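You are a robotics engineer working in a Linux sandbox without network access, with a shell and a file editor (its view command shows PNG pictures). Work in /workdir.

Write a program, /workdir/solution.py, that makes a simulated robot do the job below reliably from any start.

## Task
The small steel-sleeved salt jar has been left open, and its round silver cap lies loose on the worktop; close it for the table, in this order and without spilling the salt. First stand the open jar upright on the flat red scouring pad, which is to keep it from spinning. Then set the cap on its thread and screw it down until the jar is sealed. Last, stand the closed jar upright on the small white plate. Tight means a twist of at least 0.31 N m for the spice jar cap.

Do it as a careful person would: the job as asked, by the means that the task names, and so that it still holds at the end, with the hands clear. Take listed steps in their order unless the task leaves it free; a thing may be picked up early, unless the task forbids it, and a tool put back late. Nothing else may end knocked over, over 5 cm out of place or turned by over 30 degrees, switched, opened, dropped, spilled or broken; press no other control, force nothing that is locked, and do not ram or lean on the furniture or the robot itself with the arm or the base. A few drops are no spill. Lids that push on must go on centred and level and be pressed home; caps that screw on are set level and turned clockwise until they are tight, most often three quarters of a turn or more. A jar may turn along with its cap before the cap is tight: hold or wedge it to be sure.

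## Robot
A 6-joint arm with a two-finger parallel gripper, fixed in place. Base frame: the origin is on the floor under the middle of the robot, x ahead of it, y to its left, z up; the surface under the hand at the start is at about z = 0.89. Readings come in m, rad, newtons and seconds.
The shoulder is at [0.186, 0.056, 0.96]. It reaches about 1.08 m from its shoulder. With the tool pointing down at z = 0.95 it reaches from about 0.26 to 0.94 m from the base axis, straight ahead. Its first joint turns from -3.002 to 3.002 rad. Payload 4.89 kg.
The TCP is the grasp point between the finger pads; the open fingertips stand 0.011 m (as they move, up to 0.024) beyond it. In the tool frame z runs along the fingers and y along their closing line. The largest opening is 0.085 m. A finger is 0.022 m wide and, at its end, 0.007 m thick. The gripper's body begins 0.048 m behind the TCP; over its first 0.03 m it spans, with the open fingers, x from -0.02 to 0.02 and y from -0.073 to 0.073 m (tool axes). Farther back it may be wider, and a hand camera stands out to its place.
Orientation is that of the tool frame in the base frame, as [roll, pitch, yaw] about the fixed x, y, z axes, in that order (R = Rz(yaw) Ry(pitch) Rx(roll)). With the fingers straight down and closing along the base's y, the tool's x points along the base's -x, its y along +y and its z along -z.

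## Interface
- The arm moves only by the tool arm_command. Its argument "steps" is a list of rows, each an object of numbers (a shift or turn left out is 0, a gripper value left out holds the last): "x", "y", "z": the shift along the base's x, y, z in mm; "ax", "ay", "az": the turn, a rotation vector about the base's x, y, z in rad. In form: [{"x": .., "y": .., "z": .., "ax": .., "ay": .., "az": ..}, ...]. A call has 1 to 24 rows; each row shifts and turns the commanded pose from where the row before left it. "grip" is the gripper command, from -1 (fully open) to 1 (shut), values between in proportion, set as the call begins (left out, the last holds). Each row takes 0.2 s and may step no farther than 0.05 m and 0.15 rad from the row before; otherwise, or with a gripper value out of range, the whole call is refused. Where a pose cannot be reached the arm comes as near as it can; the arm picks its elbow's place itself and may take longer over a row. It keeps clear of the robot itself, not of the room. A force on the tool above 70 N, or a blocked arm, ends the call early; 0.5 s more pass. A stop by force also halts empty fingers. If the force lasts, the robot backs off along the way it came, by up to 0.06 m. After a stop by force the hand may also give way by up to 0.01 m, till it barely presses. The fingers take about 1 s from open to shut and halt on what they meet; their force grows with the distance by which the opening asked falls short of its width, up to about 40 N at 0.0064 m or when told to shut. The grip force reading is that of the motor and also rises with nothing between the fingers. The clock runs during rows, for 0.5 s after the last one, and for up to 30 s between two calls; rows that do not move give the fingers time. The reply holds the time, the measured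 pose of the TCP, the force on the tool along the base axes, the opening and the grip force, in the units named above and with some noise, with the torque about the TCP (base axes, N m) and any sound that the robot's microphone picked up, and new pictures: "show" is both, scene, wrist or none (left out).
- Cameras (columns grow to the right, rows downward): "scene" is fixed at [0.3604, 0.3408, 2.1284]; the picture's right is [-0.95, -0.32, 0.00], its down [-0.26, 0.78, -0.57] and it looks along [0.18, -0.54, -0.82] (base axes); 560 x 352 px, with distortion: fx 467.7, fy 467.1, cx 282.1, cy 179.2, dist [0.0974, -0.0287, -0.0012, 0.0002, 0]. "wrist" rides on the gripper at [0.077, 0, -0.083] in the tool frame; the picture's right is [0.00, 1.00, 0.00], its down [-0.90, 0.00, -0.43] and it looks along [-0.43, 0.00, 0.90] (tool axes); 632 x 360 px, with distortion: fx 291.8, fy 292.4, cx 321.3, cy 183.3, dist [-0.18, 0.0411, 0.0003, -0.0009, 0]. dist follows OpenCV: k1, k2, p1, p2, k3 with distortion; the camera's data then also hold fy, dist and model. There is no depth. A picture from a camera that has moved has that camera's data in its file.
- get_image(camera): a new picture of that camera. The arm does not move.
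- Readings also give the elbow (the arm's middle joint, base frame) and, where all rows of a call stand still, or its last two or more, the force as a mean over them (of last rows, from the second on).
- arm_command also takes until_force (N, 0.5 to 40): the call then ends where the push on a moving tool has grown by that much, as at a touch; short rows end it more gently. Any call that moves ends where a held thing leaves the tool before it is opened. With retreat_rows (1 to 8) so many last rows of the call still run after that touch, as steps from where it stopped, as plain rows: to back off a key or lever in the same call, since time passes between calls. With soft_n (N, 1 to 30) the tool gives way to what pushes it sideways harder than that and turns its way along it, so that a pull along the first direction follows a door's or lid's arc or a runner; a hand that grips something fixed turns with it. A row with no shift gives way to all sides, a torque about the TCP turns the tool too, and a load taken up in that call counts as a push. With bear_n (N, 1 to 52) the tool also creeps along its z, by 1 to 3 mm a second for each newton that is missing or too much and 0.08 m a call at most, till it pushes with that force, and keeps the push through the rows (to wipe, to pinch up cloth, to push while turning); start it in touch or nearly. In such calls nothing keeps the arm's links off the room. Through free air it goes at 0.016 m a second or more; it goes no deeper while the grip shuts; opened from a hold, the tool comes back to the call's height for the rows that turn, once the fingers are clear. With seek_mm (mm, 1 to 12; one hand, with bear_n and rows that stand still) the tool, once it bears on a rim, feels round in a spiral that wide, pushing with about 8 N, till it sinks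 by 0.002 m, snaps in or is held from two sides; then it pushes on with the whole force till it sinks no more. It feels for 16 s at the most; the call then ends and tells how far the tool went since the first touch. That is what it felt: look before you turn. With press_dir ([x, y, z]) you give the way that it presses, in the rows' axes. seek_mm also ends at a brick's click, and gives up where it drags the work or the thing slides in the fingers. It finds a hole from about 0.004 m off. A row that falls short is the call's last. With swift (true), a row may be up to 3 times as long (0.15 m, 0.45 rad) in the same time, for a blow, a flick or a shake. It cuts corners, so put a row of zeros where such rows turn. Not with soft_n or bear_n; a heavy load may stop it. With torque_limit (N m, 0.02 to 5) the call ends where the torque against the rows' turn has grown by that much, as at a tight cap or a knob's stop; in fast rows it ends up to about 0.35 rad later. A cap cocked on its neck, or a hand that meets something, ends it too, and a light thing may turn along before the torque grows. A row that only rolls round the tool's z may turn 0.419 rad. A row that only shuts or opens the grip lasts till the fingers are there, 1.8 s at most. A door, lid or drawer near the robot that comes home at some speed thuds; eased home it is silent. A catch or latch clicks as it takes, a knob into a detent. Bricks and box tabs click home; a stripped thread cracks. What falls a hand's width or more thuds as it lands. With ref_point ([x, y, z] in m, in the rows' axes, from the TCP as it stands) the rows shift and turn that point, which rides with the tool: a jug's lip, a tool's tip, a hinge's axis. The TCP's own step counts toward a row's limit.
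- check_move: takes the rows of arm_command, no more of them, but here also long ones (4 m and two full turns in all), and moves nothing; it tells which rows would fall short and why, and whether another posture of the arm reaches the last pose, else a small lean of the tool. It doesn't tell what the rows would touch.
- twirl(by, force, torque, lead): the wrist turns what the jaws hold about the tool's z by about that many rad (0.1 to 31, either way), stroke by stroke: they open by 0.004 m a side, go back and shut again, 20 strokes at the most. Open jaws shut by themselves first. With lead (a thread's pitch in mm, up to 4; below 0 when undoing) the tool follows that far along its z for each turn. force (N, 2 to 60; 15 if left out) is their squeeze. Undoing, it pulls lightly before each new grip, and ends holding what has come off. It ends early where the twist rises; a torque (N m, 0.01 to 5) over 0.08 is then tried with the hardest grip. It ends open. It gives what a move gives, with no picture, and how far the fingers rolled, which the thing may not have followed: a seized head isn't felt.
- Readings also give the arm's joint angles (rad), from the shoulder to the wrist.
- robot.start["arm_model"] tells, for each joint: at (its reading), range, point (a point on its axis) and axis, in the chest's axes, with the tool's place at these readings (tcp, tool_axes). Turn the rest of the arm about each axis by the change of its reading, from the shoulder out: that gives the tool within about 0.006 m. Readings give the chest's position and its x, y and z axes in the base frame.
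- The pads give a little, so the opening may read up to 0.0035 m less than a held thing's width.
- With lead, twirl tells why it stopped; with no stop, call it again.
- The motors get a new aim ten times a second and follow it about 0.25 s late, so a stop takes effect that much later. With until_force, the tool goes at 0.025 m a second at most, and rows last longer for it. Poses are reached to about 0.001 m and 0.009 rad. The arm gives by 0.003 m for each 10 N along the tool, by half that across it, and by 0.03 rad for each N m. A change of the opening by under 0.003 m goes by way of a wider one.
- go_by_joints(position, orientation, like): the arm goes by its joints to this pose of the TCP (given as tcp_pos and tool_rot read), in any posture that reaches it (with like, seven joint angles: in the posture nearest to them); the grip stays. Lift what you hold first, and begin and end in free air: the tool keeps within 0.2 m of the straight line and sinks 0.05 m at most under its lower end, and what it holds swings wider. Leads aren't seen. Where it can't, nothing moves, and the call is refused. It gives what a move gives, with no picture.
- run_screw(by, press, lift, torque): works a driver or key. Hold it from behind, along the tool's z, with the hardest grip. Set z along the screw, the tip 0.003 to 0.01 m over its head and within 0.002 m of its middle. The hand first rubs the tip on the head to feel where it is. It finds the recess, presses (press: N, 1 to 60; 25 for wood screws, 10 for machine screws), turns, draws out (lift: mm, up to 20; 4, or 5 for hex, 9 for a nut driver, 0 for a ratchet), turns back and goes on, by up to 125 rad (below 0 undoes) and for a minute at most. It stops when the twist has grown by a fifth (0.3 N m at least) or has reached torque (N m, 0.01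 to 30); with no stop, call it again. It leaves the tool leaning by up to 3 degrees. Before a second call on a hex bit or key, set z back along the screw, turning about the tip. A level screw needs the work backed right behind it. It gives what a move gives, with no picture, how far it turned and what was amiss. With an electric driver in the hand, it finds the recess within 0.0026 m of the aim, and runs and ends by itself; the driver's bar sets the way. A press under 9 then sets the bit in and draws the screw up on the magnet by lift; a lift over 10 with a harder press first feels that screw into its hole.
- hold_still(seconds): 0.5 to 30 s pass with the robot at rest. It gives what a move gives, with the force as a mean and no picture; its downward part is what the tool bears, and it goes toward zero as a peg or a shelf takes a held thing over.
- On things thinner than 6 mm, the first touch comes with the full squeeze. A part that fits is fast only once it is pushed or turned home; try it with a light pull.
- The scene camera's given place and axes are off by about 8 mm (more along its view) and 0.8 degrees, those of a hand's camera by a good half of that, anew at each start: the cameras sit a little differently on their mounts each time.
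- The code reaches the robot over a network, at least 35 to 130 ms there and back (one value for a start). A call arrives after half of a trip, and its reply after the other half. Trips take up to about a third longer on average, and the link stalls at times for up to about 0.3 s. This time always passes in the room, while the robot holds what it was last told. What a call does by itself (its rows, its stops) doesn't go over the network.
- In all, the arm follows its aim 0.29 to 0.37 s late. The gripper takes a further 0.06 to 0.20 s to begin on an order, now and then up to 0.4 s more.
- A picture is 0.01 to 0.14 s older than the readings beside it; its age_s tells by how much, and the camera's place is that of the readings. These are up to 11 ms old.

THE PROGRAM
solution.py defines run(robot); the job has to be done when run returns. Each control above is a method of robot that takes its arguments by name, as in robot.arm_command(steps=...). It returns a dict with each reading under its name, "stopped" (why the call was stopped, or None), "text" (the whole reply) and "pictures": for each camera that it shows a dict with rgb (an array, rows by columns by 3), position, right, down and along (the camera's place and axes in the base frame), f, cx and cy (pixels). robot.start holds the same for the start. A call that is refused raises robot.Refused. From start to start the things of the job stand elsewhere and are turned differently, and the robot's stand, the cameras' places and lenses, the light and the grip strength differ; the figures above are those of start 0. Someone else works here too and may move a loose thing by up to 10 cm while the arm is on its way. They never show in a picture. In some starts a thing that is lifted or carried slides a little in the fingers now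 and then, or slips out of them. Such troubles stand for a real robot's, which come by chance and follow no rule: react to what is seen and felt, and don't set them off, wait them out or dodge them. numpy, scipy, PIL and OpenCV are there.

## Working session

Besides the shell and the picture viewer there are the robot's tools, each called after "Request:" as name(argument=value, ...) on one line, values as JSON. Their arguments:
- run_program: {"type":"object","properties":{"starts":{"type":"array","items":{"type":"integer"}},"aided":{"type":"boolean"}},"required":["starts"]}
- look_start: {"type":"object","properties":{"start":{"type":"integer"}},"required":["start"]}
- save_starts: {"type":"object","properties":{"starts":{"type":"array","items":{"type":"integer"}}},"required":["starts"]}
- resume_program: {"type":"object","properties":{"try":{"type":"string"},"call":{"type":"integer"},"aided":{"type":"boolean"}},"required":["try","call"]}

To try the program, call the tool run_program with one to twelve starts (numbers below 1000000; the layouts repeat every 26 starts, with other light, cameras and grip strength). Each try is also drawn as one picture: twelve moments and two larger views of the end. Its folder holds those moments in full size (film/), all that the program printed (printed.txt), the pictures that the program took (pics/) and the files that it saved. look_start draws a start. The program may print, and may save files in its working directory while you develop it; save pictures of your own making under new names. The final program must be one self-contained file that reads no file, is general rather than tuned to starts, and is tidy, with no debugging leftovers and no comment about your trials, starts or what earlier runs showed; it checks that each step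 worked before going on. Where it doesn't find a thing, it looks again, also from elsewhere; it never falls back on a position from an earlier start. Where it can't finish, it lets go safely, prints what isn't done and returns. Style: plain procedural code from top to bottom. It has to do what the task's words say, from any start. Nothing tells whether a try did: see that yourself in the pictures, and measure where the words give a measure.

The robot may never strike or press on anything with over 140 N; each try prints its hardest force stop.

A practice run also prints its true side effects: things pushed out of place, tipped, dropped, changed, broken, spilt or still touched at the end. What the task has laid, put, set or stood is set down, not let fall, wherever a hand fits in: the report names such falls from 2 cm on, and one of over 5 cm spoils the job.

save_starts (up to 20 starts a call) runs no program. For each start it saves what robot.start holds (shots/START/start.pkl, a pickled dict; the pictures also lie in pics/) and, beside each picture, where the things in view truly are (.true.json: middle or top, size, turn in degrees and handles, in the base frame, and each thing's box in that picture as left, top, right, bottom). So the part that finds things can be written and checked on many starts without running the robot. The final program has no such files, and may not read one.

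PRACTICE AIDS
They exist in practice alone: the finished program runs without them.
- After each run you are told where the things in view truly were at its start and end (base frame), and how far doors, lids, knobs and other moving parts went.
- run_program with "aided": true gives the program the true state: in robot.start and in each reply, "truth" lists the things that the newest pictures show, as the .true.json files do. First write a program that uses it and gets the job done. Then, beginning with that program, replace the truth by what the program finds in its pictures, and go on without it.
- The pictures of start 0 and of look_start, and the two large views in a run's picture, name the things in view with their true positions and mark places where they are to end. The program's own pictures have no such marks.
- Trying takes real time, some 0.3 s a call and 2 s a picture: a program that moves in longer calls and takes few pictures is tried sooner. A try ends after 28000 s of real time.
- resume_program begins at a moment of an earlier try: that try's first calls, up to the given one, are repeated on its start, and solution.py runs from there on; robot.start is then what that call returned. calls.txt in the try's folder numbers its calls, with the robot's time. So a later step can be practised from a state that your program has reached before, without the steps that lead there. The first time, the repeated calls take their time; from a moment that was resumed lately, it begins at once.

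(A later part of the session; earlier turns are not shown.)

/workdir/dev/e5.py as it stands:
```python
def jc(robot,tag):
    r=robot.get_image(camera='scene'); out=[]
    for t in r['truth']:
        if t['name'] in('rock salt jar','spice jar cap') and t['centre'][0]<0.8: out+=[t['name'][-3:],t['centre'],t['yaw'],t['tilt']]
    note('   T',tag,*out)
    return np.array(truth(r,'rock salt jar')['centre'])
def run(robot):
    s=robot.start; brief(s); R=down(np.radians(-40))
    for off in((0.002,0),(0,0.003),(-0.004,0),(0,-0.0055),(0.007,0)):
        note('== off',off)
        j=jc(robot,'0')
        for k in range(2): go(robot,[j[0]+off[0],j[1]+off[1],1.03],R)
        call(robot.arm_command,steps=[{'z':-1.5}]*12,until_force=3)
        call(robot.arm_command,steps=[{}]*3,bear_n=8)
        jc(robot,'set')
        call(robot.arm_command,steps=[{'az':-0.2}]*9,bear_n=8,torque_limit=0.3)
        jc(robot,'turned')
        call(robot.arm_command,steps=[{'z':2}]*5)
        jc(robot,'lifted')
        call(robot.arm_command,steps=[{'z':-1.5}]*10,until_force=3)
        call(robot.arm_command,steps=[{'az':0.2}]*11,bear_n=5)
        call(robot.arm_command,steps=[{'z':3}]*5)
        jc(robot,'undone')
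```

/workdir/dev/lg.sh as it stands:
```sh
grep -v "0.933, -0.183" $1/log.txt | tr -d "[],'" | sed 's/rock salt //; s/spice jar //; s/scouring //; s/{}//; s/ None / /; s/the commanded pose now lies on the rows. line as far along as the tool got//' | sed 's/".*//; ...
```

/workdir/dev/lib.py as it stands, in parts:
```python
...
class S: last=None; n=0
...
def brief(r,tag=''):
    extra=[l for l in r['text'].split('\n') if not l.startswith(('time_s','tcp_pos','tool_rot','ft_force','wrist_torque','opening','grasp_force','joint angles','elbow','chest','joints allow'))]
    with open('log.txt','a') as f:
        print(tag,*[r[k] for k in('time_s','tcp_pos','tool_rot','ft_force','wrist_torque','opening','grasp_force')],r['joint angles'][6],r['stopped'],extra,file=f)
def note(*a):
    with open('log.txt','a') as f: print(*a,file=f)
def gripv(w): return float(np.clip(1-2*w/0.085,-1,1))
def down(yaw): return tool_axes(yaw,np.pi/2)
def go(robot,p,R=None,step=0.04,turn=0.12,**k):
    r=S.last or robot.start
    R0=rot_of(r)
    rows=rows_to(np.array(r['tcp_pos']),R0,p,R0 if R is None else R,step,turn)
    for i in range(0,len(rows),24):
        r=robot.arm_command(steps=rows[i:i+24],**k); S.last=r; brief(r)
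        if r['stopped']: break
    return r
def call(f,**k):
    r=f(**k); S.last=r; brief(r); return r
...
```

```bash
cd /workdir; sh dev/lg.sh runs/008_start1 135
```

```text
 38.4 0.5978 -0.2966 1.0317 3.136 -0.002 2.445 0.0 -1.2 0.5 -0.04 0.0 0.0 0.05 41.0 -0.028 
== off (0.002 0)
   T 0 jar 0.597 -0.294 0.947 65.0 0 cap 0.598 -0.296 1.015 -90.0 0
 39.4 0.599 -0.2934 1.0305 -3.137 0.002 2.436 0.3 -0.2 0.0 0.04 0.0 0.0 0.05 41.0 -0.01 
 40.3 0.5996 -0.2949 1.0304 3.137 -0.002 2.443 0.0 -0.2 0.2 0.02 0.02 0.01 0.05 41.1 -0.024 
 42.5 0.5995 -0.2946 1.022 3.138 -0.002 2.445 0.3 1.0 0.3 -0.02 0.02 0.01 0.05 41.3 -0.024 stopped in row 8: the force on the tool chan
 43.8 0.5995 -0.2945 1.0206 3.138 0.002 2.446 -0.1 -0.1 7.0 0.0 0.06 -0.04 0.05 41.4 -0.024 mean force: -0.37 0.37 6.33
   T set jar 0.599 -0.294 0.945 65.0 0 cap 0.599 -0.294 1.004 -90.0 0
 46.3 0.5992 -0.2947 1.0193 3.138 0.002 0.649 1.5 -0.3 7.5 0.04 0.03 0.01 0.05 41.5 1.772 
   T turned jar 0.6 -0.295 0.945 62.0 0 cap 0.599 -0.295 1.003 167.0 0
 48.0 0.5989 -0.2948 1.0259 3.14 0.002 0.647 -0.3 -0.5 -1.0 0.02 -0.01 -0.03 0.05 40.5 1.773 
   T lifted jar 0.599 -0.295 0.951 62.0 0 cap 0.599 -0.295 1.009 167.0 0
 50.0 0.5995 -0.2949 1.0207 3.14 0.002 0.647 0.1 0.1 0.2 0.03 0.03 -0.01 0.05 40.7 1.775 stopped in row 6: the force on the tool change
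 52.9 0.5994 -0.2946 1.0204 3.138 0.002 2.847 -0.5 0.1 5.4 -0.04 0.04 -0.01 0.05 41.2 -0.426 
 54.5 0.5992 -0.2942 1.0327 3.138 0.002 2.847 -0.5 0.0 -2.2 0.01 -0.03 -0.01 0.05 41.1 -0.426 
   T undone jar 0.599 -0.294 0.958 96.0 0 cap 0.599 -0.294 1.016 -67.0 0
== off (0 0.003)
   T 0 jar 0.599 -0.294 0.958 96.0 0 cap 0.599 -0.294 1.016 -67.0 0
 56.2 0.5993 -0.2919 1.0306 3.14 -0.004 2.443 1.0 0.8 -2.3 0.02 0.02 -0.01 0.05 41.1 -0.019 
 57.1 0.5987 -0.2903 1.0301 3.14 -0.003 2.445 0.1 -0.5 -2.0 -0.02 -0.04 0.02 0.05 41.2 -0.019 
 59.4 0.5994 -0.2907 1.0221 3.14 -0.003 2.445 -0.6 0.4 -0.5 -0.02 0.04 0.01 0.05 40.9 -0.019 stopped in row 8: the force on the tool ch
 60.6 0.5991 -0.2904 1.0207 3.14 -0.002 2.445 0.9 1.3 2.7 -0.01 0.0 0.01 0.05 41.1 -0.019 mean force: -0.24 0.27 2.84
   T set jar 0.599 -0.29 0.945 73.0 0 cap 0.599 -0.29 1.004 -90.0 0
 63.2 0.5987 -0.2907 1.0193 3.14 0.002 0.644 0.1 -0.2 6.0 0.06 0.04 0.04 0.05 41.3 1.784 
   T turned jar 0.599 -0.29 0.945 70.0 0 cap 0.599 -0.29 1.003 167.0 0
 65.0 0.5987 -0.2905 1.0263 3.14 0.002 0.642 0.0 0.0 -1.7 -0.01 -0.01 0.0 0.05 40.6 1.785 
   T lifted jar 0.599 -0.29 0.952 70.0 0 cap 0.599 -0.29 1.01 167.0 0
 67.0 0.5988 -0.2905 1.021 3.14 0.002 0.642 -0.7 -0.6 -1.1 0.0 0.01 0.01 0.05 40.8 1.785 stopped in row 7: the force on the tool change
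 69.8 0.5987 -0.2903 1.0196 3.14 0.002 2.848 -0.4 0.9 2.8 0.05 0.02 -0.03 0.05 41.1 -0.422 
 71.5 0.5984 -0.2908 1.0325 3.14 0.002 2.841 -0.4 -0.3 -1.8 -0.01 -0.02 0.02 0.05 41.2 -0.417 
   T undone jar 0.598 -0.291 0.958 175.0 0 cap 0.598 -0.291 1.016 -67.0 0
== off (-0.004 0)
   T 0 jar 0.598 -0.291 0.958 175.0 0 cap 0.598 -0.291 1.016 -67.0 0
 73.2 0.5949 -0.2905 1.0302 -3.141 -0.007 2.448 -0.3 0.7 -1.9 -0.04 -0.01 -0.01 0.05 41.5 -0.026 
 74.0 0.5929 -0.2911 1.0298 -3.135 0.005 2.442 -0.4 -0.6 -1.5 0.04 0.03 0.01 0.05 41.1 -0.019 
 76.3 0.5937 -0.2911 1.0213 -3.135 0.003 2.442 0.4 -0.7 -1.5 0.01 0.0 -0.03 0.05 40.3 -0.019 stopped in row 9: the force on the tool ch
 77.6 0.5936 -0.2909 1.0197 -3.136 0.005 2.442 -0.8 -0.3 3.9 0.04 0.0 0.01 0.05 41.4 -0.019 mean force: -0.33 0.17 3.28
   T set jar 0.593 -0.291 0.945 152.0 0 cap 0.593 -0.291 1.003 -90.0 0
 80.2 0.5939 -0.2918 1.0186 -3.142 0.004 0.642 -1.1 1.0 4.5 0.04 0.04 0.0 0.05 41.5 1.778 
   T turned jar 0.594 -0.292 0.945 149.0 0 cap 0.594 -0.292 1.002 167.0 0
 81.9 0.5939 -0.2915 1.0255 3.142 0.003 0.641 -0.2 -0.3 -2.0 0.0 -0.02 -0.01 0.05 41.7 1.782 
   T lifted jar 0.594 -0.291 0.952 149.0 0 cap 0.594 -0.291 1.009 166.0 0
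 83.8 0.5935 -0.2913 1.0204 3.142 0.003 0.641 0.4 1.2 -1.1 0.02 0.0 0.01 0.05 41.5 1.782 stopped in row 6: the force on the tool change
 86.7 0.5934 -0.2906 1.0189 -3.142 0.005 2.843 0.2 0.3 2.7 0.01 0.06 0.02 0.05 41.0 -0.424 
 88.3 0.5934 -0.2906 1.032 -3.141 0.005 2.845 -0.2 0.4 -2.7 0.03 0.02 0.06 0.05 41.2 -0.424 
   T undone jar 0.593 -0.291 0.958 -114.0 0 cap 0.593 -0.291 1.015 -67.0 0
== off (0 -0.0055)
   T 0 jar 0.593 -0.291 0.958 -114.0 0 cap 0.593 -0.291 1.015 -67.0 0
 90.0 0.5928 -0.2974 1.0304 -3.141 0.002 2.437 -0.2 -0.1 -2.0 0.0 -0.03 -0.02 0.05 40.3 -0.024 
 90.9 0.5929 -0.2961 1.03 -3.14 0.001 2.445 -1.0 0.0 -2.1 0.01 -0.01 -0.02 0.05 41.0 -0.033 
 93.3 0.593 -0.2962 1.0206 3.141 0.001 2.445 0.2 -0.3 -0.9 0.03 -0.03 0.05 0.05 41.4 -0.033 stopped in row 9: the force on the tool cha
 94.5 0.5929 -0.2962 1.0191 3.141 0.003 2.445 0.8 -0.1 3.9 0.07 0.02 0.02 0.05 41.1 -0.033 mean force: -0.33 0.19 3.85
   T set jar 0.593 -0.296 0.945 -137.0 0 cap 0.593 -0.296 1.002 -90.0 0
 97.1 0.5935 -0.2968 1.018 3.136 0.002 0.647 -0.6 -0.6 6.1 0.0 0.08 0.01 0.05 41.5 1.766 
   T turned jar 0.594 -0.297 0.945 -155.0 0 cap 0.594 -0.297 1.001 167.0 0
 98.9 0.5933 -0.2969 1.0241 3.14 0.0 0.646 -0.3 0.4 -1.7 -0.01 0.0 -0.02 0.05 40.7 1.766 
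   T lifted jar 0.594 -0.297 0.951 -155.0 0 cap 0.593 -0.297 1.007 167.0 0
 100.9 0.5933 -0.2968 1.0196 3.14 0.0 0.646 0.5 -0.6 -2.1 0.01 0.0 -0.02 0.05 41.4 1.766 stopped in row 7: the force on the tool change
 103.7 0.5934 -0.2965 1.0179 -3.14 0.0 2.85 -0.1 0.2 3.2 -0.01 -0.05 0.0 0.05 40.7 -0.436 
 105.4 0.5933 -0.2962 1.0313 -3.14 0.0 2.85 0.2 0.3 -2.0 0.02 0.01 -0.03 0.05 41.1 -0.436 
   T undone jar 0.593 -0.296 0.958 -29.0 0 cap 0.593 -0.296 1.015 -67.0 0
== off (0.007 0)
   T 0 jar 0.593 -0.296 0.958 -29.0 0 cap 0.593 -0.296 1.014 -67.0 0
 107.1 0.6005 -0.2957 1.0297 -3.138 -0.002 2.443 -0.9 0.1 -1.6 -0.02 0.01 -0.02 0.05 41.5 -0.021 
 108.1 0.5992 -0.2962 1.0301 -3.138 -0.002 2.445 -0.2 0.1 -2.5 0.01 0.02 0.0 0.05 41.4 -0.024 
 110.5 0.5996 -0.2966 1.0196 -3.138 -0.002 2.445 -0.5 0.1 -1.2 0.0 0.0 -0.01 0.05 41.3 -0.024 stopped in row 9: the force on the tool c
 111.8 0.5994 -0.2963 1.0181 3.141 0.002 2.438 -0.8 -0.2 5.5 -0.06 0.05 0.02 0.05 41.3 -0.019 mean force: -0.48 0.2 3.88
   T set jar 0.599 -0.296 0.945 -53.0 0 cap 0.599 -0.296 1.001 -91.0 0
 114.4 0.5993 -0.2958 1.0179 3.14 0.003 0.646 0.5 -0.8 6.1 0.01 0.02 0.09 0.05 40.6 1.777 
   T turned jar 0.6 -0.296 0.945 -155.0 0 cap 0.6 -0.296 1.001 167.0 0
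 116.2 0.5994 -0.296 1.0244 3.14 0.004 0.641 -0.6 -0.1 -2.4 -0.01 -0.01 -0.01 0.05 41.3 1.78 
   T lifted jar 0.6 -0.296 0.952 -155.0 0 cap 0.6 -0.296 1.008 166.0 0
 118.0 0.5997 -0.296 1.0196 3.14 0.004 0.641 0.2 -0.8 -2.4 -0.02 -0.02 -0.03 0.05 40.8 1.78 stopped in row 6: the force on the tool cha
 120.9 0.5998 -0.2963 1.0178 3.14 0.003 2.847 0.3 0.0 5.4 0.01 0.04 -0.04 0.05 41.2 -0.428 
 122.5 0.5997 -0.2962 1.0308 3.14 0.004 2.84 0.5 0.3 -1.9 0.02 0.01 0.02 0.05 40.4 -0.421 
   T undone jar 0.6 -0.296 0.958 -29.0 0 cap 0.599 -0.296 1.014 -68.0 0
```

```bash
cd /workdir; python3 - <<'E'
s=open('dev/e5.py').read()
s=s[:s.index('def run')]+'''def run(robot):
    s=robot.start; brief(s); R=down(np.radians(-40+85))
    for off in((0.0,-0.007),(0.005,0),(0,0.004),(-0.003,0),(0,0)):
        note('== off',off)
        j=jc(robot,'0')
        for k in range(2): go(robot,[j[0]+off[0],j[1]+off[1],1.035],R)
        call(robot.arm_command,steps=[{'z':-1.5}]*14,until_force=3)
        call(robot.arm_command,steps=[{}]*3,bear_n=8)
        jc(robot,'set')
        call(robot.arm_command,steps=[{'az':-0.2}]*15,bear_n=8,torque_limit=0.3)
        jc(robot,'turned')
        call(robot.arm_command,steps=[{'z':2}]*5)
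        r=call(robot.hold_still,seconds=0.5)
        if jc(robot,'lifted')[2]>0.949: break
    call(robot.arm_command,steps=[{'z':-1.5}]*10,until_force=3)
    z=S.last['tcp_pos'][2]; p=np.array(S.last['tcp_pos'])
    call(robot.arm_command,steps=[{}],grip=gripv(0.064))
    go(robot,p+[0,0,-0.001],R,turn=0.14)
    go(robot,p+[0,0,-0.001],R,turn=0.14)
    call(robot.arm_command,steps=[{}],grip=1)
    for bear,tl,n in((52,0.2,12),(52,0.25,8),(52,0.3,8),(52,0.35,8),(52,0.4,8)):
        note('== bear',bear,tl)
        call(robot.arm_command,steps=[{}]*4,bear_n=bear)
        call(robot.arm_command,steps=[{'az':-0.04 if n<10 else -0.12}]*n,bear_n=bear,torque_limit=tl)
        jc(robot,'t')
'''
open('dev/e6.py','w').write(s)
E
cat dev/lib.py dev/e6.py > solution.py
```

```text
(no output)
```

Request:
resume_program(try="runs/005_start1", call=35, aided=true)

```text
start 1: the program ran to its end; ended at 155 s after 79 calls; force stops 0; side effects: shaker is still touched; shaker/cap is still touched; picture: runs/009_start1/film.png
truly, at the start (base frame, m): rock salt jar middle [0.907, -0.091, 0.938], turned 92.0 degrees; scouring pad middle [0.598, -0.296, 0.895], turned 175.0 degrees; side plate middle [0.414, -0.532, 0.9], turned -15.0 degrees; wide turner middle [0.796, -0.244, 1.32], turned -38.0 degrees; narrow turner middle [0.794, -0.199, 1.327], turned -38.0 degrees; wooden spatula middle [0.795, -0.295, 1.285], turned -38.0 degrees; palm scrubber middle [0.786, -0.332, 1.36], turned -150.0 degrees; serving spoon middle [0.796, -0.151, 1.323], turned -38.0 degrees; spice jar cap middle [0.54, -0.13, 0.897], turned -90.0 degrees; ladle middle [0.793, -0.114, 1.326], turned -38.0 degrees; palm scrubber middle [0.804, -0.363, 1.352], turned -150.0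 degrees; cotton glove middle [0.785, -0.434, 1.342], its own corners [[0.731, -0.384, 1.339], [0.747, -0.415, 1.267], [0.822, -0.476, 1.265], [0.811, -0.447, 1.436]], 22% lying open
truly, at the end (base frame, m): rock salt jar middle [0.607, -0.299, 0.943], turned 49.0 degrees; scouring pad middle [0.605, -0.3, 0.892], turned 174.0 degrees; side plate middle [0.414, -0.532, 0.9], turned -15.0 degrees; spice jar cap middle [0.607, -0.299, 0.999], turned 102.0 degrees; sesame mill middle [0.94, -0.307, 0.959], turned -90.0 degrees; pepper mill middle [0.94, -0.238, 0.959], turned -90.0 degrees; sesame mill head middle [0.94, -0.307, 1.053], turned to -0.0 degrees (shut 0.0, open 360.0); wooden spatula middle [0.795, -0.295, 1.285], turned -38.0 degrees; spice jar cap middle [0.933, -0.183, 0.994], turned -90.0 degrees; pepper mill head middle [0.94, -0.238, 1.053], turned to 0.0 degrees (shut 0.0, open 360.0); peppercorn jar middle [0.933, -0.183, 0.938], turned -90.0 degrees; mug middle [0.63, 0.07, 0.937], turned 110.0 degrees; wide turner middle [0.796, -0.244, 1.32], turned -38.0 degrees; slotted wooden block middle [0.93, -0.475, 0.985], turned -90.0 degrees; narrow turner middle [0.794, -0.199, 1.327], turned -38.0 degrees; palm scrubber middle [0.786, -0.332, 1.36], turned -150.0 degrees
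truly, parts that move: sesame mill head turns from 0 (shut) to 360 (open) degrees: -0 at the start, -0 to -0 on the way, -0 at the end; pepper mill head turns from 0 (shut) to 360 (open) degrees: 0 at the start, 0 to 0 on the way, 0 at the end
```

```bash
cd /workdir; sh dev/lg.sh runs/009_start1 135
```

```text
 38.4 0.5978 -0.2966 1.0317 3.136 -0.002 2.445 0.0 -1.2 0.5 -0.04 0.0 0.0 0.05 41.0 -0.028 
== off (0.0 -0.007)
   T 0 jar 0.597 -0.294 0.947 65.0 0 cap 0.598 -0.296 1.015 -90.0 0
 41.8 0.5967 -0.3005 1.0365 -3.138 0.0 -2.363 0.3 -0.3 0.2 0.05 0.0 0.0 0.05 41.0 -1.508 
 42.7 0.5967 -0.3009 1.0353 -3.138 0.0 -2.356 0.0 -0.1 0.2 0.01 0.02 0.01 0.05 41.1 -1.515 
 46.0 0.5971 -0.3011 1.0186 -3.138 0.0 -2.356 0.1 0.3 0.6 0.03 0.05 0.01 0.05 41.0 -1.515 stopped in row 13: the force on the tool chan
 47.2 0.597 -0.301 1.0165 -3.138 0.0 -2.356 0.5 0.4 5.0 0.06 0.02 -0.01 0.05 41.3 -1.515 mean force: -0.05 0.01 4.32
   T set jar 0.597 -0.294 0.944 65.0 0 cap 0.597 -0.301 1.0 -5.0 0
 51.0 0.5973 -0.3018 1.0157 3.135 0.002 0.925 0.5 -0.4 7.1 0.05 0.03 0.05 0.05 41.1 1.485 
   T turned jar 0.597 -0.294 0.943 61.0 0 cap 0.597 -0.301 0.999 -177.0 0
 52.7 0.5974 -0.3012 1.0219 3.137 0.0 0.925 -0.3 -0.5 0.6 0.02 -0.01 -0.03 0.05 40.5 1.487 
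 53.8 0.5973 -0.3012 1.0218 3.137 0.0 0.925 1.2 -0.4 -0.7 0.02 0.02 -0.01 0.05 40.7 1.487 mean force: 0.03 0.03 -0.48
   T lifted jar 0.597 -0.293 0.947 61.0 0 cap 0.598 -0.301 1.005 -177.0 0
== off (0.005 0)
   T 0 jar 0.597 -0.293 0.947 61.0 0 cap 0.598 -0.301 1.005 -177.0 0
 59.6 0.6023 -0.2941 1.0337 3.14 0.0 -2.581 -0.2 -0.2 0.1 -0.03 -0.01 0.01 0.05 41.1 -1.276 
 60.6 0.6027 -0.293 1.0349 3.14 0.0 -2.349 0.1 -0.6 0.5 -0.01 0.0 0.0 0.05 41.1 -1.506 
 61.5 0.6017 -0.2923 1.0346 -3.135 0.003 -2.36 0.5 0.3 -0.4 0.0 -0.01 0.01 0.05 41.1 -1.497 
 64.9 0.6018 -0.2932 1.0183 -3.135 0.003 -2.36 0.1 -0.5 0.6 -0.01 -0.02 0.02 0.05 41.2 -1.499 stopped in row 14: the force on the tool 
 66.2 0.6021 -0.2933 1.0164 -3.136 0.002 -2.36 0.1 1.1 4.6 0.09 0.07 0.03 0.05 41.1 -1.499 mean force: -0.18 -0.08 4.12
   T set jar 0.597 -0.293 0.944 61.0 0 cap 0.602 -0.293 1.0 -5.0 0
 70.0 0.6021 -0.2935 1.0167 3.14 0.004 0.932 0.4 -0.9 10.3 -0.01 0.01 0.02 0.05 41.1 1.496 
   T turned jar 0.598 -0.293 0.945 58.0 0 cap 0.602 -0.293 1.0 -177.0 0
 71.7 0.6021 -0.293 1.0213 -3.14 0.002 0.929 0.2 -0.5 -0.5 0.02 -0.03 0.02 0.05 40.9 1.499 
 72.8 0.6021 -0.293 1.0212 -3.14 0.002 0.929 -0.2 -0.2 -0.3 -0.02 0.01 -0.01 0.05 40.7 1.499 mean force: -0.26 0.19 0.0
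   T lifted jar 0.598 -0.293 0.947 58.0 0 cap 0.602 -0.293 1.005 -177.0 0
== off (0 0.004)
   T 0 jar 0.598 -0.293 0.947 58.0 0 cap 0.602 -0.293 1.005 -177.0 0
 78.5 0.5968 -0.2885 1.0355 -3.136 -0.002 -2.48 -0.5 0.0 0.4 0.01 0.01 -0.02 0.05 41.1 -1.375 
 79.4 0.5969 -0.2882 1.0362 -3.137 -0.002 -2.365 0.0 -0.2 -0.3 -0.03 0.01 -0.01 0.05 40.9 -1.491 
 80.3 0.5977 -0.289 1.0352 3.138 -0.005 -2.356 0.5 0.6 -0.1 0.01 -0.05 0.02 0.05 40.7 -1.497 
 83.6 0.5979 -0.2888 1.0185 3.138 -0.004 -2.356 0.6 -0.5 0.9 0.01 -0.07 -0.03 0.05 41.1 -1.497 stopped in row 14: the force on the tool
 84.9 0.5981 -0.2889 1.0174 3.14 -0.004 -2.356 0.7 0.8 6.1 0.03 -0.01 0.0 0.05 41.1 -1.497 mean force: -0.29 0.14 5.05
   T set jar 0.598 -0.293 0.945 58.0 0 cap 0.598 -0.289 1.001 -5.0 0
 88.7 0.598 -0.2896 1.0158 3.136 0.002 0.935 -2.1 -1.0 7.8 -0.06 0.14 0.07 0.05 41.0 1.492 
   T turned jar 0.598 -0.293 0.944 55.0 0 cap 0.598 -0.289 0.999 -177.0 0
 90.5 0.5976 -0.289 1.0223 3.136 0.0 0.934 0.2 0.7 0.1 -0.02 0.0 0.01 0.05 41.4 1.492 
 91.6 0.5976 -0.2889 1.0223 3.136 0.002 0.934 0.7 0.1 0.1 -0.02 0.02 0.0 0.05 41.2 1.494 mean force: -0.07 -0.15 -0.38
   T lifted jar 0.598 -0.292 0.947 55.0 0 cap 0.598 -0.289 1.006 -177.0 0
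== off (-0.003 0)
   T 0 jar 0.598 -0.292 0.947 55.0 0 cap 0.598 -0.289 1.006 -177.0 0
 97.2 0.5954 -0.292 1.0343 -3.14 0.002 -2.477 -0.2 -0.5 0.2 0.0 0.03 0.01 0.05 41.0 -1.388 
 98.1 0.5957 -0.291 1.0344 -3.138 0.0 -2.361 -0.1 -0.3 0.5 0.02 0.05 0.03 0.05 41.4 -1.497 
 99.0 0.594 -0.2926 1.0353 3.14 -0.002 -2.354 -0.1 0.7 -1.1 0.02 0.0 0.0 0.05 40.7 -1.51 
 102.4 0.5949 -0.2927 1.0183 3.138 -0.002 -2.354 0.5 0.0 1.0 -0.03 -0.02 0.02 0.05 41.0 -1.51 stopped in row 14: the force on the tool 
 103.7 0.5951 -0.2925 1.0172 3.14 -0.002 -2.354 0.5 0.0 5.1 0.01 -0.02 0.01 0.05 40.9 -1.51 mean force: -0.37 0.09 4.37
   T set jar 0.598 -0.293 0.945 55.0 0 cap 0.595 -0.293 1.001 -5.0 0
 107.5 0.5951 -0.2935 1.0167 3.138 0.0 0.933 0.7 0.2 11.9 0.04 0.05 0.07 0.05 41.4 1.485 
   T turned jar 0.598 -0.292 0.945 52.0 0 cap 0.595 -0.293 1.0 -177.0 0
 109.2 0.5942 -0.2926 1.0215 -3.142 0.0 0.932 -0.2 -0.5 -0.3 0.0 0.0 0.02 0.05 41.3 1.485 
 110.3 0.5943 -0.2926 1.0215 -3.142 0.0 0.932 -0.6 1.1 0.2 -0.03 0.02 0.02 0.05 41.8 1.485 mean force: -0.16 0.14 -0.13
   T lifted jar 0.598 -0.292 0.947 52.0 0 cap 0.594 -0.292 1.005 -177.0 0
== off (0 0)
   T 0 jar 0.598 -0.292 0.947 52.0 0 cap 0.594 -0.292 1.005 -177.0 0
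 116.0 0.5965 -0.2928 1.0341 -3.14 -0.004 -2.483 -0.1 0.5 -0.2 -0.03 -0.01 -0.01 0.05 41.7 -1.377 
 116.8 0.5965 -0.2929 1.0339 -3.14 -0.003 -2.36 0.1 0.1 0.4 0.02 -0.02 0.02 0.05 40.9 -1.501 
 117.7 0.5986 -0.2911 1.035 3.14 0.003 -2.36 -0.5 0.5 -0.5 0.02 0.0 -0.01 0.05 41.1 -1.499 
 120.6 0.5984 -0.2916 1.0221 3.14 0.003 -2.36 -0.4 0.7 1.2 -0.02 0.03 0.02 0.05 40.7 -1.499 stopped in row 12: the force on the tool ch
 121.9 0.5984 -0.2914 1.0208 -3.141 0.003 -2.36 0.1 0.0 6.4 -0.05 0.07 0.0 0.05 41.4 -1.499 mean force: -0.18 0.28 5.03
   T set jar 0.598 -0.292 0.945 52.0 0 cap 0.598 -0.292 1.004 -6.0 0
 125.7 0.5981 -0.292 1.0186 3.138 0.001 0.93 0.4 0.5 6.9 0.05 0.01 0.05 0.05 41.2 1.494 
   T turned jar 0.598 -0.292 0.945 48.0 0 cap 0.598 -0.292 1.002 -177.0 0
 127.5 0.5977 -0.2918 1.0251 3.14 0.001 0.929 -0.3 0.7 -1.8 -0.02 0.02 -0.02 0.05 41.1 1.497 
 128.6 0.5977 -0.2918 1.0249 3.14 0.001 0.929 0.2 -0.4 -1.6 0.02 -0.04 0.01 0.05 41.4 1.497 mean force: -0.14 0.21 -1.7
   T lifted jar 0.598 -0.292 0.951 48.0 0 cap 0.598 -0.292 1.008 -177.0 0
 130.5 0.5982 -0.2913 1.0202 3.14 0.001 0.929 -0.6 0.4 1.4 0.02 0.02 -0.03 0.05 40.6 1.497 stopped in row 6: the force on the tool chan
 132.0 0.5982 -0.2912 1.0202 3.14 0.001 0.929 0.1 -0.4 0.1 -0.01 0.01 0.0 0.0648 0.2 1.497 mean force: 0.01 0.03 0.32
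 137.0 0.5986 -0.2914 1.0201 -3.141 0.002 -2.36 0.8 0.2 0.5 0.0 0.02 0.01 0.0648 0.1 -1.499 
 137.9 0.5984 -0.2913 1.0191 3.142 0.002 -2.353 0.1 0.3 -0.1 0.03 -0.04 -0.02 0.0648 0.1 -1.506 
 139.9 0.5984 -0.2912 1.0194 3.142 0.002 -2.353 -0.2 -0.3 -0.1 -0.03 -0.01 -0.02 0.0503 40.6 -1.506 mean force: 0.0 -0.11 0.27
== bear 52 0.2
 141.4 0.5985 -0.2915 1.0159 -3.131 0.002 -2.354 -1.9 3.1 39.4 0.13 0.09 -0.06 0.0503 41.4 -1.504 mean force: -2.05 1.9 26.28
 144.4 0.5992 -0.2924 0.9784 3.14 0.009 2.496 -0.4 0.2 30.1 -0.01 -0.01 0.07 0.0489 36.4 -0.072 
   T t jar 0.599 -0.292 0.942 46.0 0 cap 0.599 -0.292 0.998 110.0 0
== bear 52 0.25
 146.0 0.6 -0.293 0.9752 -3.14 0.016 2.487 -1.7 0.3 51.4 0.07 0.05 0.01 0.0489 36.7 -0.063 mean force: -1.48 1.69 44.81
 147.1 0.601 -0.2939 0.977 -3.141 0.021 2.459 -1.1 0.7 7.0 0.03 0.07 -0.05 0.0489 37.4 -0.035 stopped in row 3: the torque grew by the 
   T t jar 0.601 -0.294 0.943 47.0 0 cap 0.601 -0.294 0.999 108.0 0
== bear 52 0.3
 148.7 0.602 -0.2949 0.9749 3.141 0.029 2.463 -4.1 4.5 46.4 0.25 0.26 0.0 0.0489 37.4 -0.038 mean force: -2.93 2.76 32.42
 149.8 0.6035 -0.2963 0.9767 3.142 0.038 2.426 -0.8 0.6 8.7 0.08 0.17 -0.05 0.0489 38.1 -0.002 stopped in row 3: the torque grew by the
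   T t jar 0.603 -0.296 0.943 48.0 0 cap 0.603 -0.296 0.999 106.0 0
== bear 52 0.35
 151.4 0.6044 -0.2968 0.9747 -3.142 0.042 2.43 -3.4 3.0 47.1 0.28 0.45 0.01 0.0489 37.7 -0.003 mean force: -2.73 2.95 33.32
 152.5 0.606 -0.2982 0.9766 -3.14 0.047 2.395 0.1 -0.1 9.0 0.05 0.08 -0.08 0.0489 37.9 0.031 stopped in row 3: the torque grew by the a
   T t jar 0.605 -0.297 0.943 49.0 0 cap 0.605 -0.297 0.999 104.0 0
== bear 52 0.4
 154.1 0.6068 -0.2988 0.9745 -3.14 0.049 2.398 -3.6 2.7 47.1 0.4 0.36 -0.01 0.0489 38.4 0.028 mean force: -2.83 2.82 33.49
 155.3 0.6084 -0.3001 0.9766 -3.138 0.054 2.358 -0.6 1.1 8.1 0.07 0.05 -0.07 0.0489 38.4 0.07 stopped in row 3: the torque grew by the 
   T t jar 0.607 -0.299 0.943 49.0 0 cap 0.607 -0.299 0.999 102.0 0
```

```bash
cd /workdir; grep -n "139.9" runs/009_start1/calls.txt; python3 - <<'E'
s=open('dev/e5.py').read()
s=s[:s.index('def run')]+'''def run(robot):
    s=robot.start; brief(s)
    call(robot.arm_command,steps=[{}]*4,bear_n=20)
    call(robot.arm_command,steps=[{'az':-0.1}]*8,bear_n=20)
    jc(robot,'t')
    for bear,tl,n in((25,0.12,20),(25,0.16,8),(25,0.2,8),(25,0.25,8),(25,0.3,8),(25,0.35,6),(30,0.33,6),(30,0.38,6),(34,0.38,6),(34,0.44,6),(38,0.44,6)):
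        note('== bear',bear,tl)
        call(robot.arm_command,steps=[{}]*8,bear_n=bear)
        call(robot.arm_command,steps=[{'az':-0.025}]*n,bear_n=bear,torque_limit=tl)
        jc(robot,'t')
'''
open('dev/e7.py','w').write(s)
E
cat dev/lib.py dev/e7.py > solution.py
```

```text
99:99 139.9 s arm_command
```

Request:
resume_program(try="runs/009_start1", call=99, aided=true)

```text
start 1: the program ran to its end; ended at 201 s after 36 calls; force stops 0; side effects: shaker/cap is still touched; picture: runs/010_start1/film.png
truly, at the start (base frame, m): rock salt jar middle [0.907, -0.091, 0.938], turned 92.0 degrees; scouring pad middle [0.598, -0.296, 0.895], turned 175.0 degrees; side plate middle [0.414, -0.532, 0.9], turned -15.0 degrees; wide turner middle [0.796, -0.244, 1.32], turned -38.0 degrees; narrow turner middle [0.794, -0.199, 1.327], turned -38.0 degrees; wooden spatula middle [0.795, -0.295, 1.285], turned -38.0 degrees; palm scrubber middle [0.786, -0.332, 1.36], turned -150.0 degrees; serving spoon middle [0.796, -0.151, 1.323], turned -38.0 degrees; spice jar cap middle [0.54, -0.13, 0.897], turned -90.0 degrees; ladle middle [0.793, -0.114, 1.326], turned -38.0 degrees; palm scrubber middle [0.804, -0.363, 1.352], turned -150.0 degrees; cotton glove middle [0.785, -0.434, 1.342], its own corners [[0.731, -0.384, 1.339], [0.747, -0.415, 1.267], [0.822, -0.476, 1.265], [0.811, -0.447, 1.436]], 22% lying open
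truly, at the end (base frame, m): rock salt jar middle [0.606, -0.3, 0.945], turned -3.0 degrees; scouring pad middle [0.603, -0.299, 0.893], turned 171.0 degrees; side plate middle [0.414, -0.532, 0.9], turned -15.0 degrees; spice jar cap middle [0.606, -0.3, 1.001], turned 44.0 degrees; wooden spatula middle [0.795, -0.295, 1.285], turned -38.0 degrees; sesame mill head middle [0.94, -0.307, 1.053], turned to -0.0 degrees (shut 0.0, open 360.0); sesame mill middle [0.94, -0.307, 0.959], turned -90.0 degrees; wide turner middle [0.796, -0.244, 1.32], turned -38.0 degrees; pepper mill head middle [0.94, -0.238, 1.053], turned to 0.0 degrees (shut 0.0, open 360.0); pepper mill middle [0.94, -0.238, 0.959], turned -90.0 degrees; spice jar cap middle [0.933, -0.183, 0.994], turned -90.0 degrees; peppercorn jar middle [0.933, -0.183, 0.938], turned -90.0 degrees; narrow turner middle [0.794, -0.199, 1.327], turned -38.0 degrees; mug middle [0.63, 0.07, 0.937], turned 110.0 degrees; palm scrubber middle [0.786, -0.332, 1.36], turned -150.0 degrees; palm scrubber middle [0.804, -0.363, 1.352], turned -150.0 degrees
truly, parts that move: sesame mill head turns from 0 (shut) to 360 (open) degrees: -0 at the start, -0 to -0 on the way, -0 at the end; pepper mill head turns from 0 (shut) to 360 (open) degrees: 0 at the start, 0 to 0 on the way, 0 at the end
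```

```bash
cd /workdir; sh dev/lg.sh runs/010_start1 140
```

```text
 139.9 0.5984 -0.2915 1.0194 3.141 0.002 -2.353 0.0 -1.2 1.0 -0.01 -0.02 0.0 0.0501 40.8 -1.506 mean force: -0.25 0.02 0.19
 141.4 0.5987 -0.2916 1.0175 -3.138 0.002 -2.353 -0.1 0.9 18.1 0.11 0.07 -0.02 0.0501 41.2 -1.506 mean force: -1.06 1.26 14.19
 143.7 0.5985 -0.2918 1.017 -3.138 0.002 3.129 0.7 0.2 20.5 0.06 -0.03 0.02 0.0501 40.9 -0.703 
   T t jar 0.599 -0.292 0.945 47.0 0 cap 0.599 -0.292 1.001 137.0 0
== bear 25 0.12
 146.1 0.5983 -0.2921 1.0169 -3.138 0.001 3.128 0.4 0.3 24.0 0.03 -0.02 0.02 0.0501 41.1 -0.702 mean force: 0.32 0.88 24.13
 151.1 0.5985 -0.2921 1.0166 -3.138 0.004 2.634 -0.2 -0.9 24.3 0.06 0.03 0.04 0.0501 41.2 -0.209 
   T t jar 0.599 -0.292 0.945 45.0 0 cap 0.599 -0.292 1.001 109.0 0
== bear 25 0.16
 153.5 0.5985 -0.2923 1.0166 -3.138 0.004 2.634 -0.6 -1.3 27.5 0.03 0.07 0.0 0.0501 41.9 -0.208 mean force: -0.13 0.54 25.13
 157.1 0.5995 -0.2923 1.0169 -3.138 0.005 2.458 -1.4 -0.6 3.4 0.0 0.01 0.03 0.0501 41.1 -0.031 stopped in row 8: the torque grew by the amou
   T t jar 0.6 -0.293 0.945 42.0 0 cap 0.6 -0.293 1.001 98.0 0
== bear 25 0.2
 159.4 0.5996 -0.2927 1.0164 -3.14 0.012 2.457 -0.2 1.5 25.7 0.15 0.09 -0.03 0.0501 41.3 -0.033 mean force: -0.54 1.07 21.56
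 160.8 0.6007 -0.2936 1.0168 -3.138 0.012 2.415 -0.4 0.7 3.1 0.0 0.03 0.0 0.0501 40.4 0.01 stopped in row 3: the torque grew by the amount a
   T t jar 0.601 -0.294 0.945 42.0 0 cap 0.601 -0.294 1.001 96.0 0
== bear 25 0.25
 163.1 0.6009 -0.2941 1.0163 -3.14 0.019 2.416 0.4 0.7 23.9 0.1 0.04 -0.01 0.0501 41.0 0.009 mean force: -1.32 1.33 21.74
 165.4 0.6016 -0.2944 1.0166 -3.138 0.019 2.328 -0.6 0.5 3.0 0.06 0.07 -0.02 0.0501 41.1 0.098 stopped in row 5: the torque grew by the amou
   T t jar 0.602 -0.295 0.945 39.0 0 cap 0.602 -0.295 1.001 91.0 0
== bear 25 0.3
 167.8 0.6019 -0.2948 1.0162 -3.14 0.024 2.328 -1.2 1.2 24.3 0.08 0.04 0.01 0.0501 41.1 0.098 mean force: -1.47 1.45 22.12
 172.1 0.6016 -0.2951 1.0162 -3.14 0.028 2.136 -0.7 -0.8 24.3 0.07 -0.02 0.11 0.0501 40.7 0.291 
   T t jar 0.602 -0.296 0.945 30.0 0 cap 0.602 -0.296 1.001 80.0 0
== bear 25 0.35
 174.5 0.6015 -0.2953 1.0162 3.141 0.028 2.131 1.3 0.8 24.1 0.03 0.03 0.0 0.0501 41.7 0.295 mean force: 0.01 0.31 24.85
 177.1 0.6017 -0.2953 1.0162 3.141 0.028 1.99 -0.4 -0.9 24.9 -0.08 0.08 0.14 0.0501 40.7 0.44 
   T t jar 0.602 -0.296 0.945 22.0 0 cap 0.602 -0.296 1.001 72.0 0
== bear 30 0.33
 179.5 0.6018 -0.2953 1.0161 3.142 0.028 1.983 -0.9 -0.6 31.2 -0.06 0.1 0.02 0.0501 40.7 0.445 mean force: -0.19 0.21 29.73
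 180.7 0.6026 -0.2959 1.0166 -3.142 0.028 1.948 -0.8 0.3 3.2 0.04 0.07 -0.01 0.0501 40.9 0.482 stopped in row 3: the torque grew by the amou
   T t jar 0.603 -0.296 0.945 21.0 0 cap 0.603 -0.296 1.001 69.0 0
== bear 30 0.38
 183.1 0.6029 -0.2963 1.0162 3.14 0.035 1.948 -1.2 1.9 28.5 0.07 0.16 -0.01 0.0501 40.9 0.482 mean force: -1.37 2.07 25.92
 185.7 0.6036 -0.2973 1.016 3.138 0.038 1.803 -0.5 -1.1 28.9 -0.1 0.15 0.13 0.0501 41.1 0.628 
   T t jar 0.604 -0.298 0.945 13.0 0 cap 0.604 -0.298 1.001 61.0 0
== bear 34 0.38
 188.1 0.6036 -0.2973 1.0159 3.136 0.038 1.796 -1.4 0.5 33.2 -0.03 0.14 0.01 0.0501 40.4 0.635 mean force: 0.27 -0.09 33.55
 190.8 0.6045 -0.2975 1.0158 3.135 0.038 1.688 -1.5 0.8 5.3 -0.01 0.04 -0.02 0.0501 40.6 0.744 stopped in row 6: the torque grew by the amou
   T t jar 0.605 -0.298 0.945 8.0 0 cap 0.605 -0.298 1.001 55.0 0
== bear 34 0.44
 193.2 0.6049 -0.298 1.0154 3.131 0.045 1.69 -1.1 2.2 33.6 0.09 0.25 -0.01 0.0501 41.3 0.744 mean force: -1.97 2.14 28.9
 195.9 0.6055 -0.2992 1.0151 3.126 0.047 1.544 -0.3 -1.3 32.9 -0.14 0.09 0.21 0.0501 41.2 0.888 
   T t jar 0.606 -0.3 0.945 1.0 0 cap 0.606 -0.3 1.001 47.0 0
== bear 38 0.44
 198.2 0.6056 -0.2992 1.0146 3.128 0.047 1.536 -0.6 0.5 38.3 -0.05 0.13 -0.02 0.0501 41.4 0.897 mean force: -0.13 0.03 37.61
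 201.1 0.6055 -0.2995 1.0101 3.124 0.047 1.389 -0.7 -0.5 36.0 -0.02 0.22 0.09 0.0495 37.9 1.045 
   T t jar 0.606 -0.3 0.945 -3.0 0 cap 0.606 -0.3 1.001 44.0 0
```

```bash
cd /workdir; cat > dev/cam.py <<'E'
import numpy as np, cv2
def project(pic,P):
    d=np.asarray(P,float)-pic['position']
    z=d@pic['along']; z=np.where(z>1e-3,z,np.nan)
    x=d@pic['right']/z; y=d@pic['down']/z
    k1,k2,p1,p2,k3=pic['dist']; r=x*x+y*y; g=1+r*(k1+r*(k2+r*k3))
    return np.stack([pic['cx']+pic['f']*(x*g+2*p1*x*y+p2*(r+2*x*x)),pic['cy']+pic['fy']*(y*g+p1*(r+2*y*y)+2*p2*x*y)],-1)
def plan(pic,x0,x1,y0,y1,res,z):
    X,Y=np.meshgrid(np.arange(x1,x0,-res),np.arange(y1,y0,-res),indexing='ij')
    uv=np.nan_to_num(project(pic,np.stack([X,Y,0*X+z],-1)),nan=-9).astype(np.float32)
    return cv2.remap(pic['rgb'],uv[...,0],uv[...,1],cv2.INTER_CUBIC)
E
cat > dev/t1.py <<'E'
import pickle,numpy as np,cv2
from cam import *
L=lambda f:pickle.load(open(f,'rb'))['pic']
a=plan(L('../runs/004_start1/a.pkl'),0.7,1.15,-0.55,0.35,0.001,0.89)[:,:,::-1].copy()
for x in(0.9,1.0,1.05): cv2.line(a,(0,int((1.15-x)*1000)),(60,int((1.15-x)*1000)),(0,0,255),1); cv2.putText(a,str(x),(0,int((1.15-x)*1000)),0,0.5,(0,0,255))
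def crop(f,b,k):
    return cv2.resize(L(f)['rgb'][b[1]:b[3],b[0]:b[2],::-1],None,fx=k,fy=k,interpolation=cv2.INTER_CUBIC)
row=np.hstack([crop('../runs/005_start1/g.pkl',(250,120,400,270),3),crop('../runs/005_start1/j.pkl',(250,170,400,320),3),crop('../runs/004_start1/d.pkl',(210,130,435,355),2)])
a=np.hstack([a[:450,:900],crop('../runs/005_start1/e.pkl',(245,55,395,205),3)])
cv2.imwrite('z.jpg',np.vstack([a,row]),[1,92])
E
cd dev; python3 t1.py
```

```text
(no output)
```

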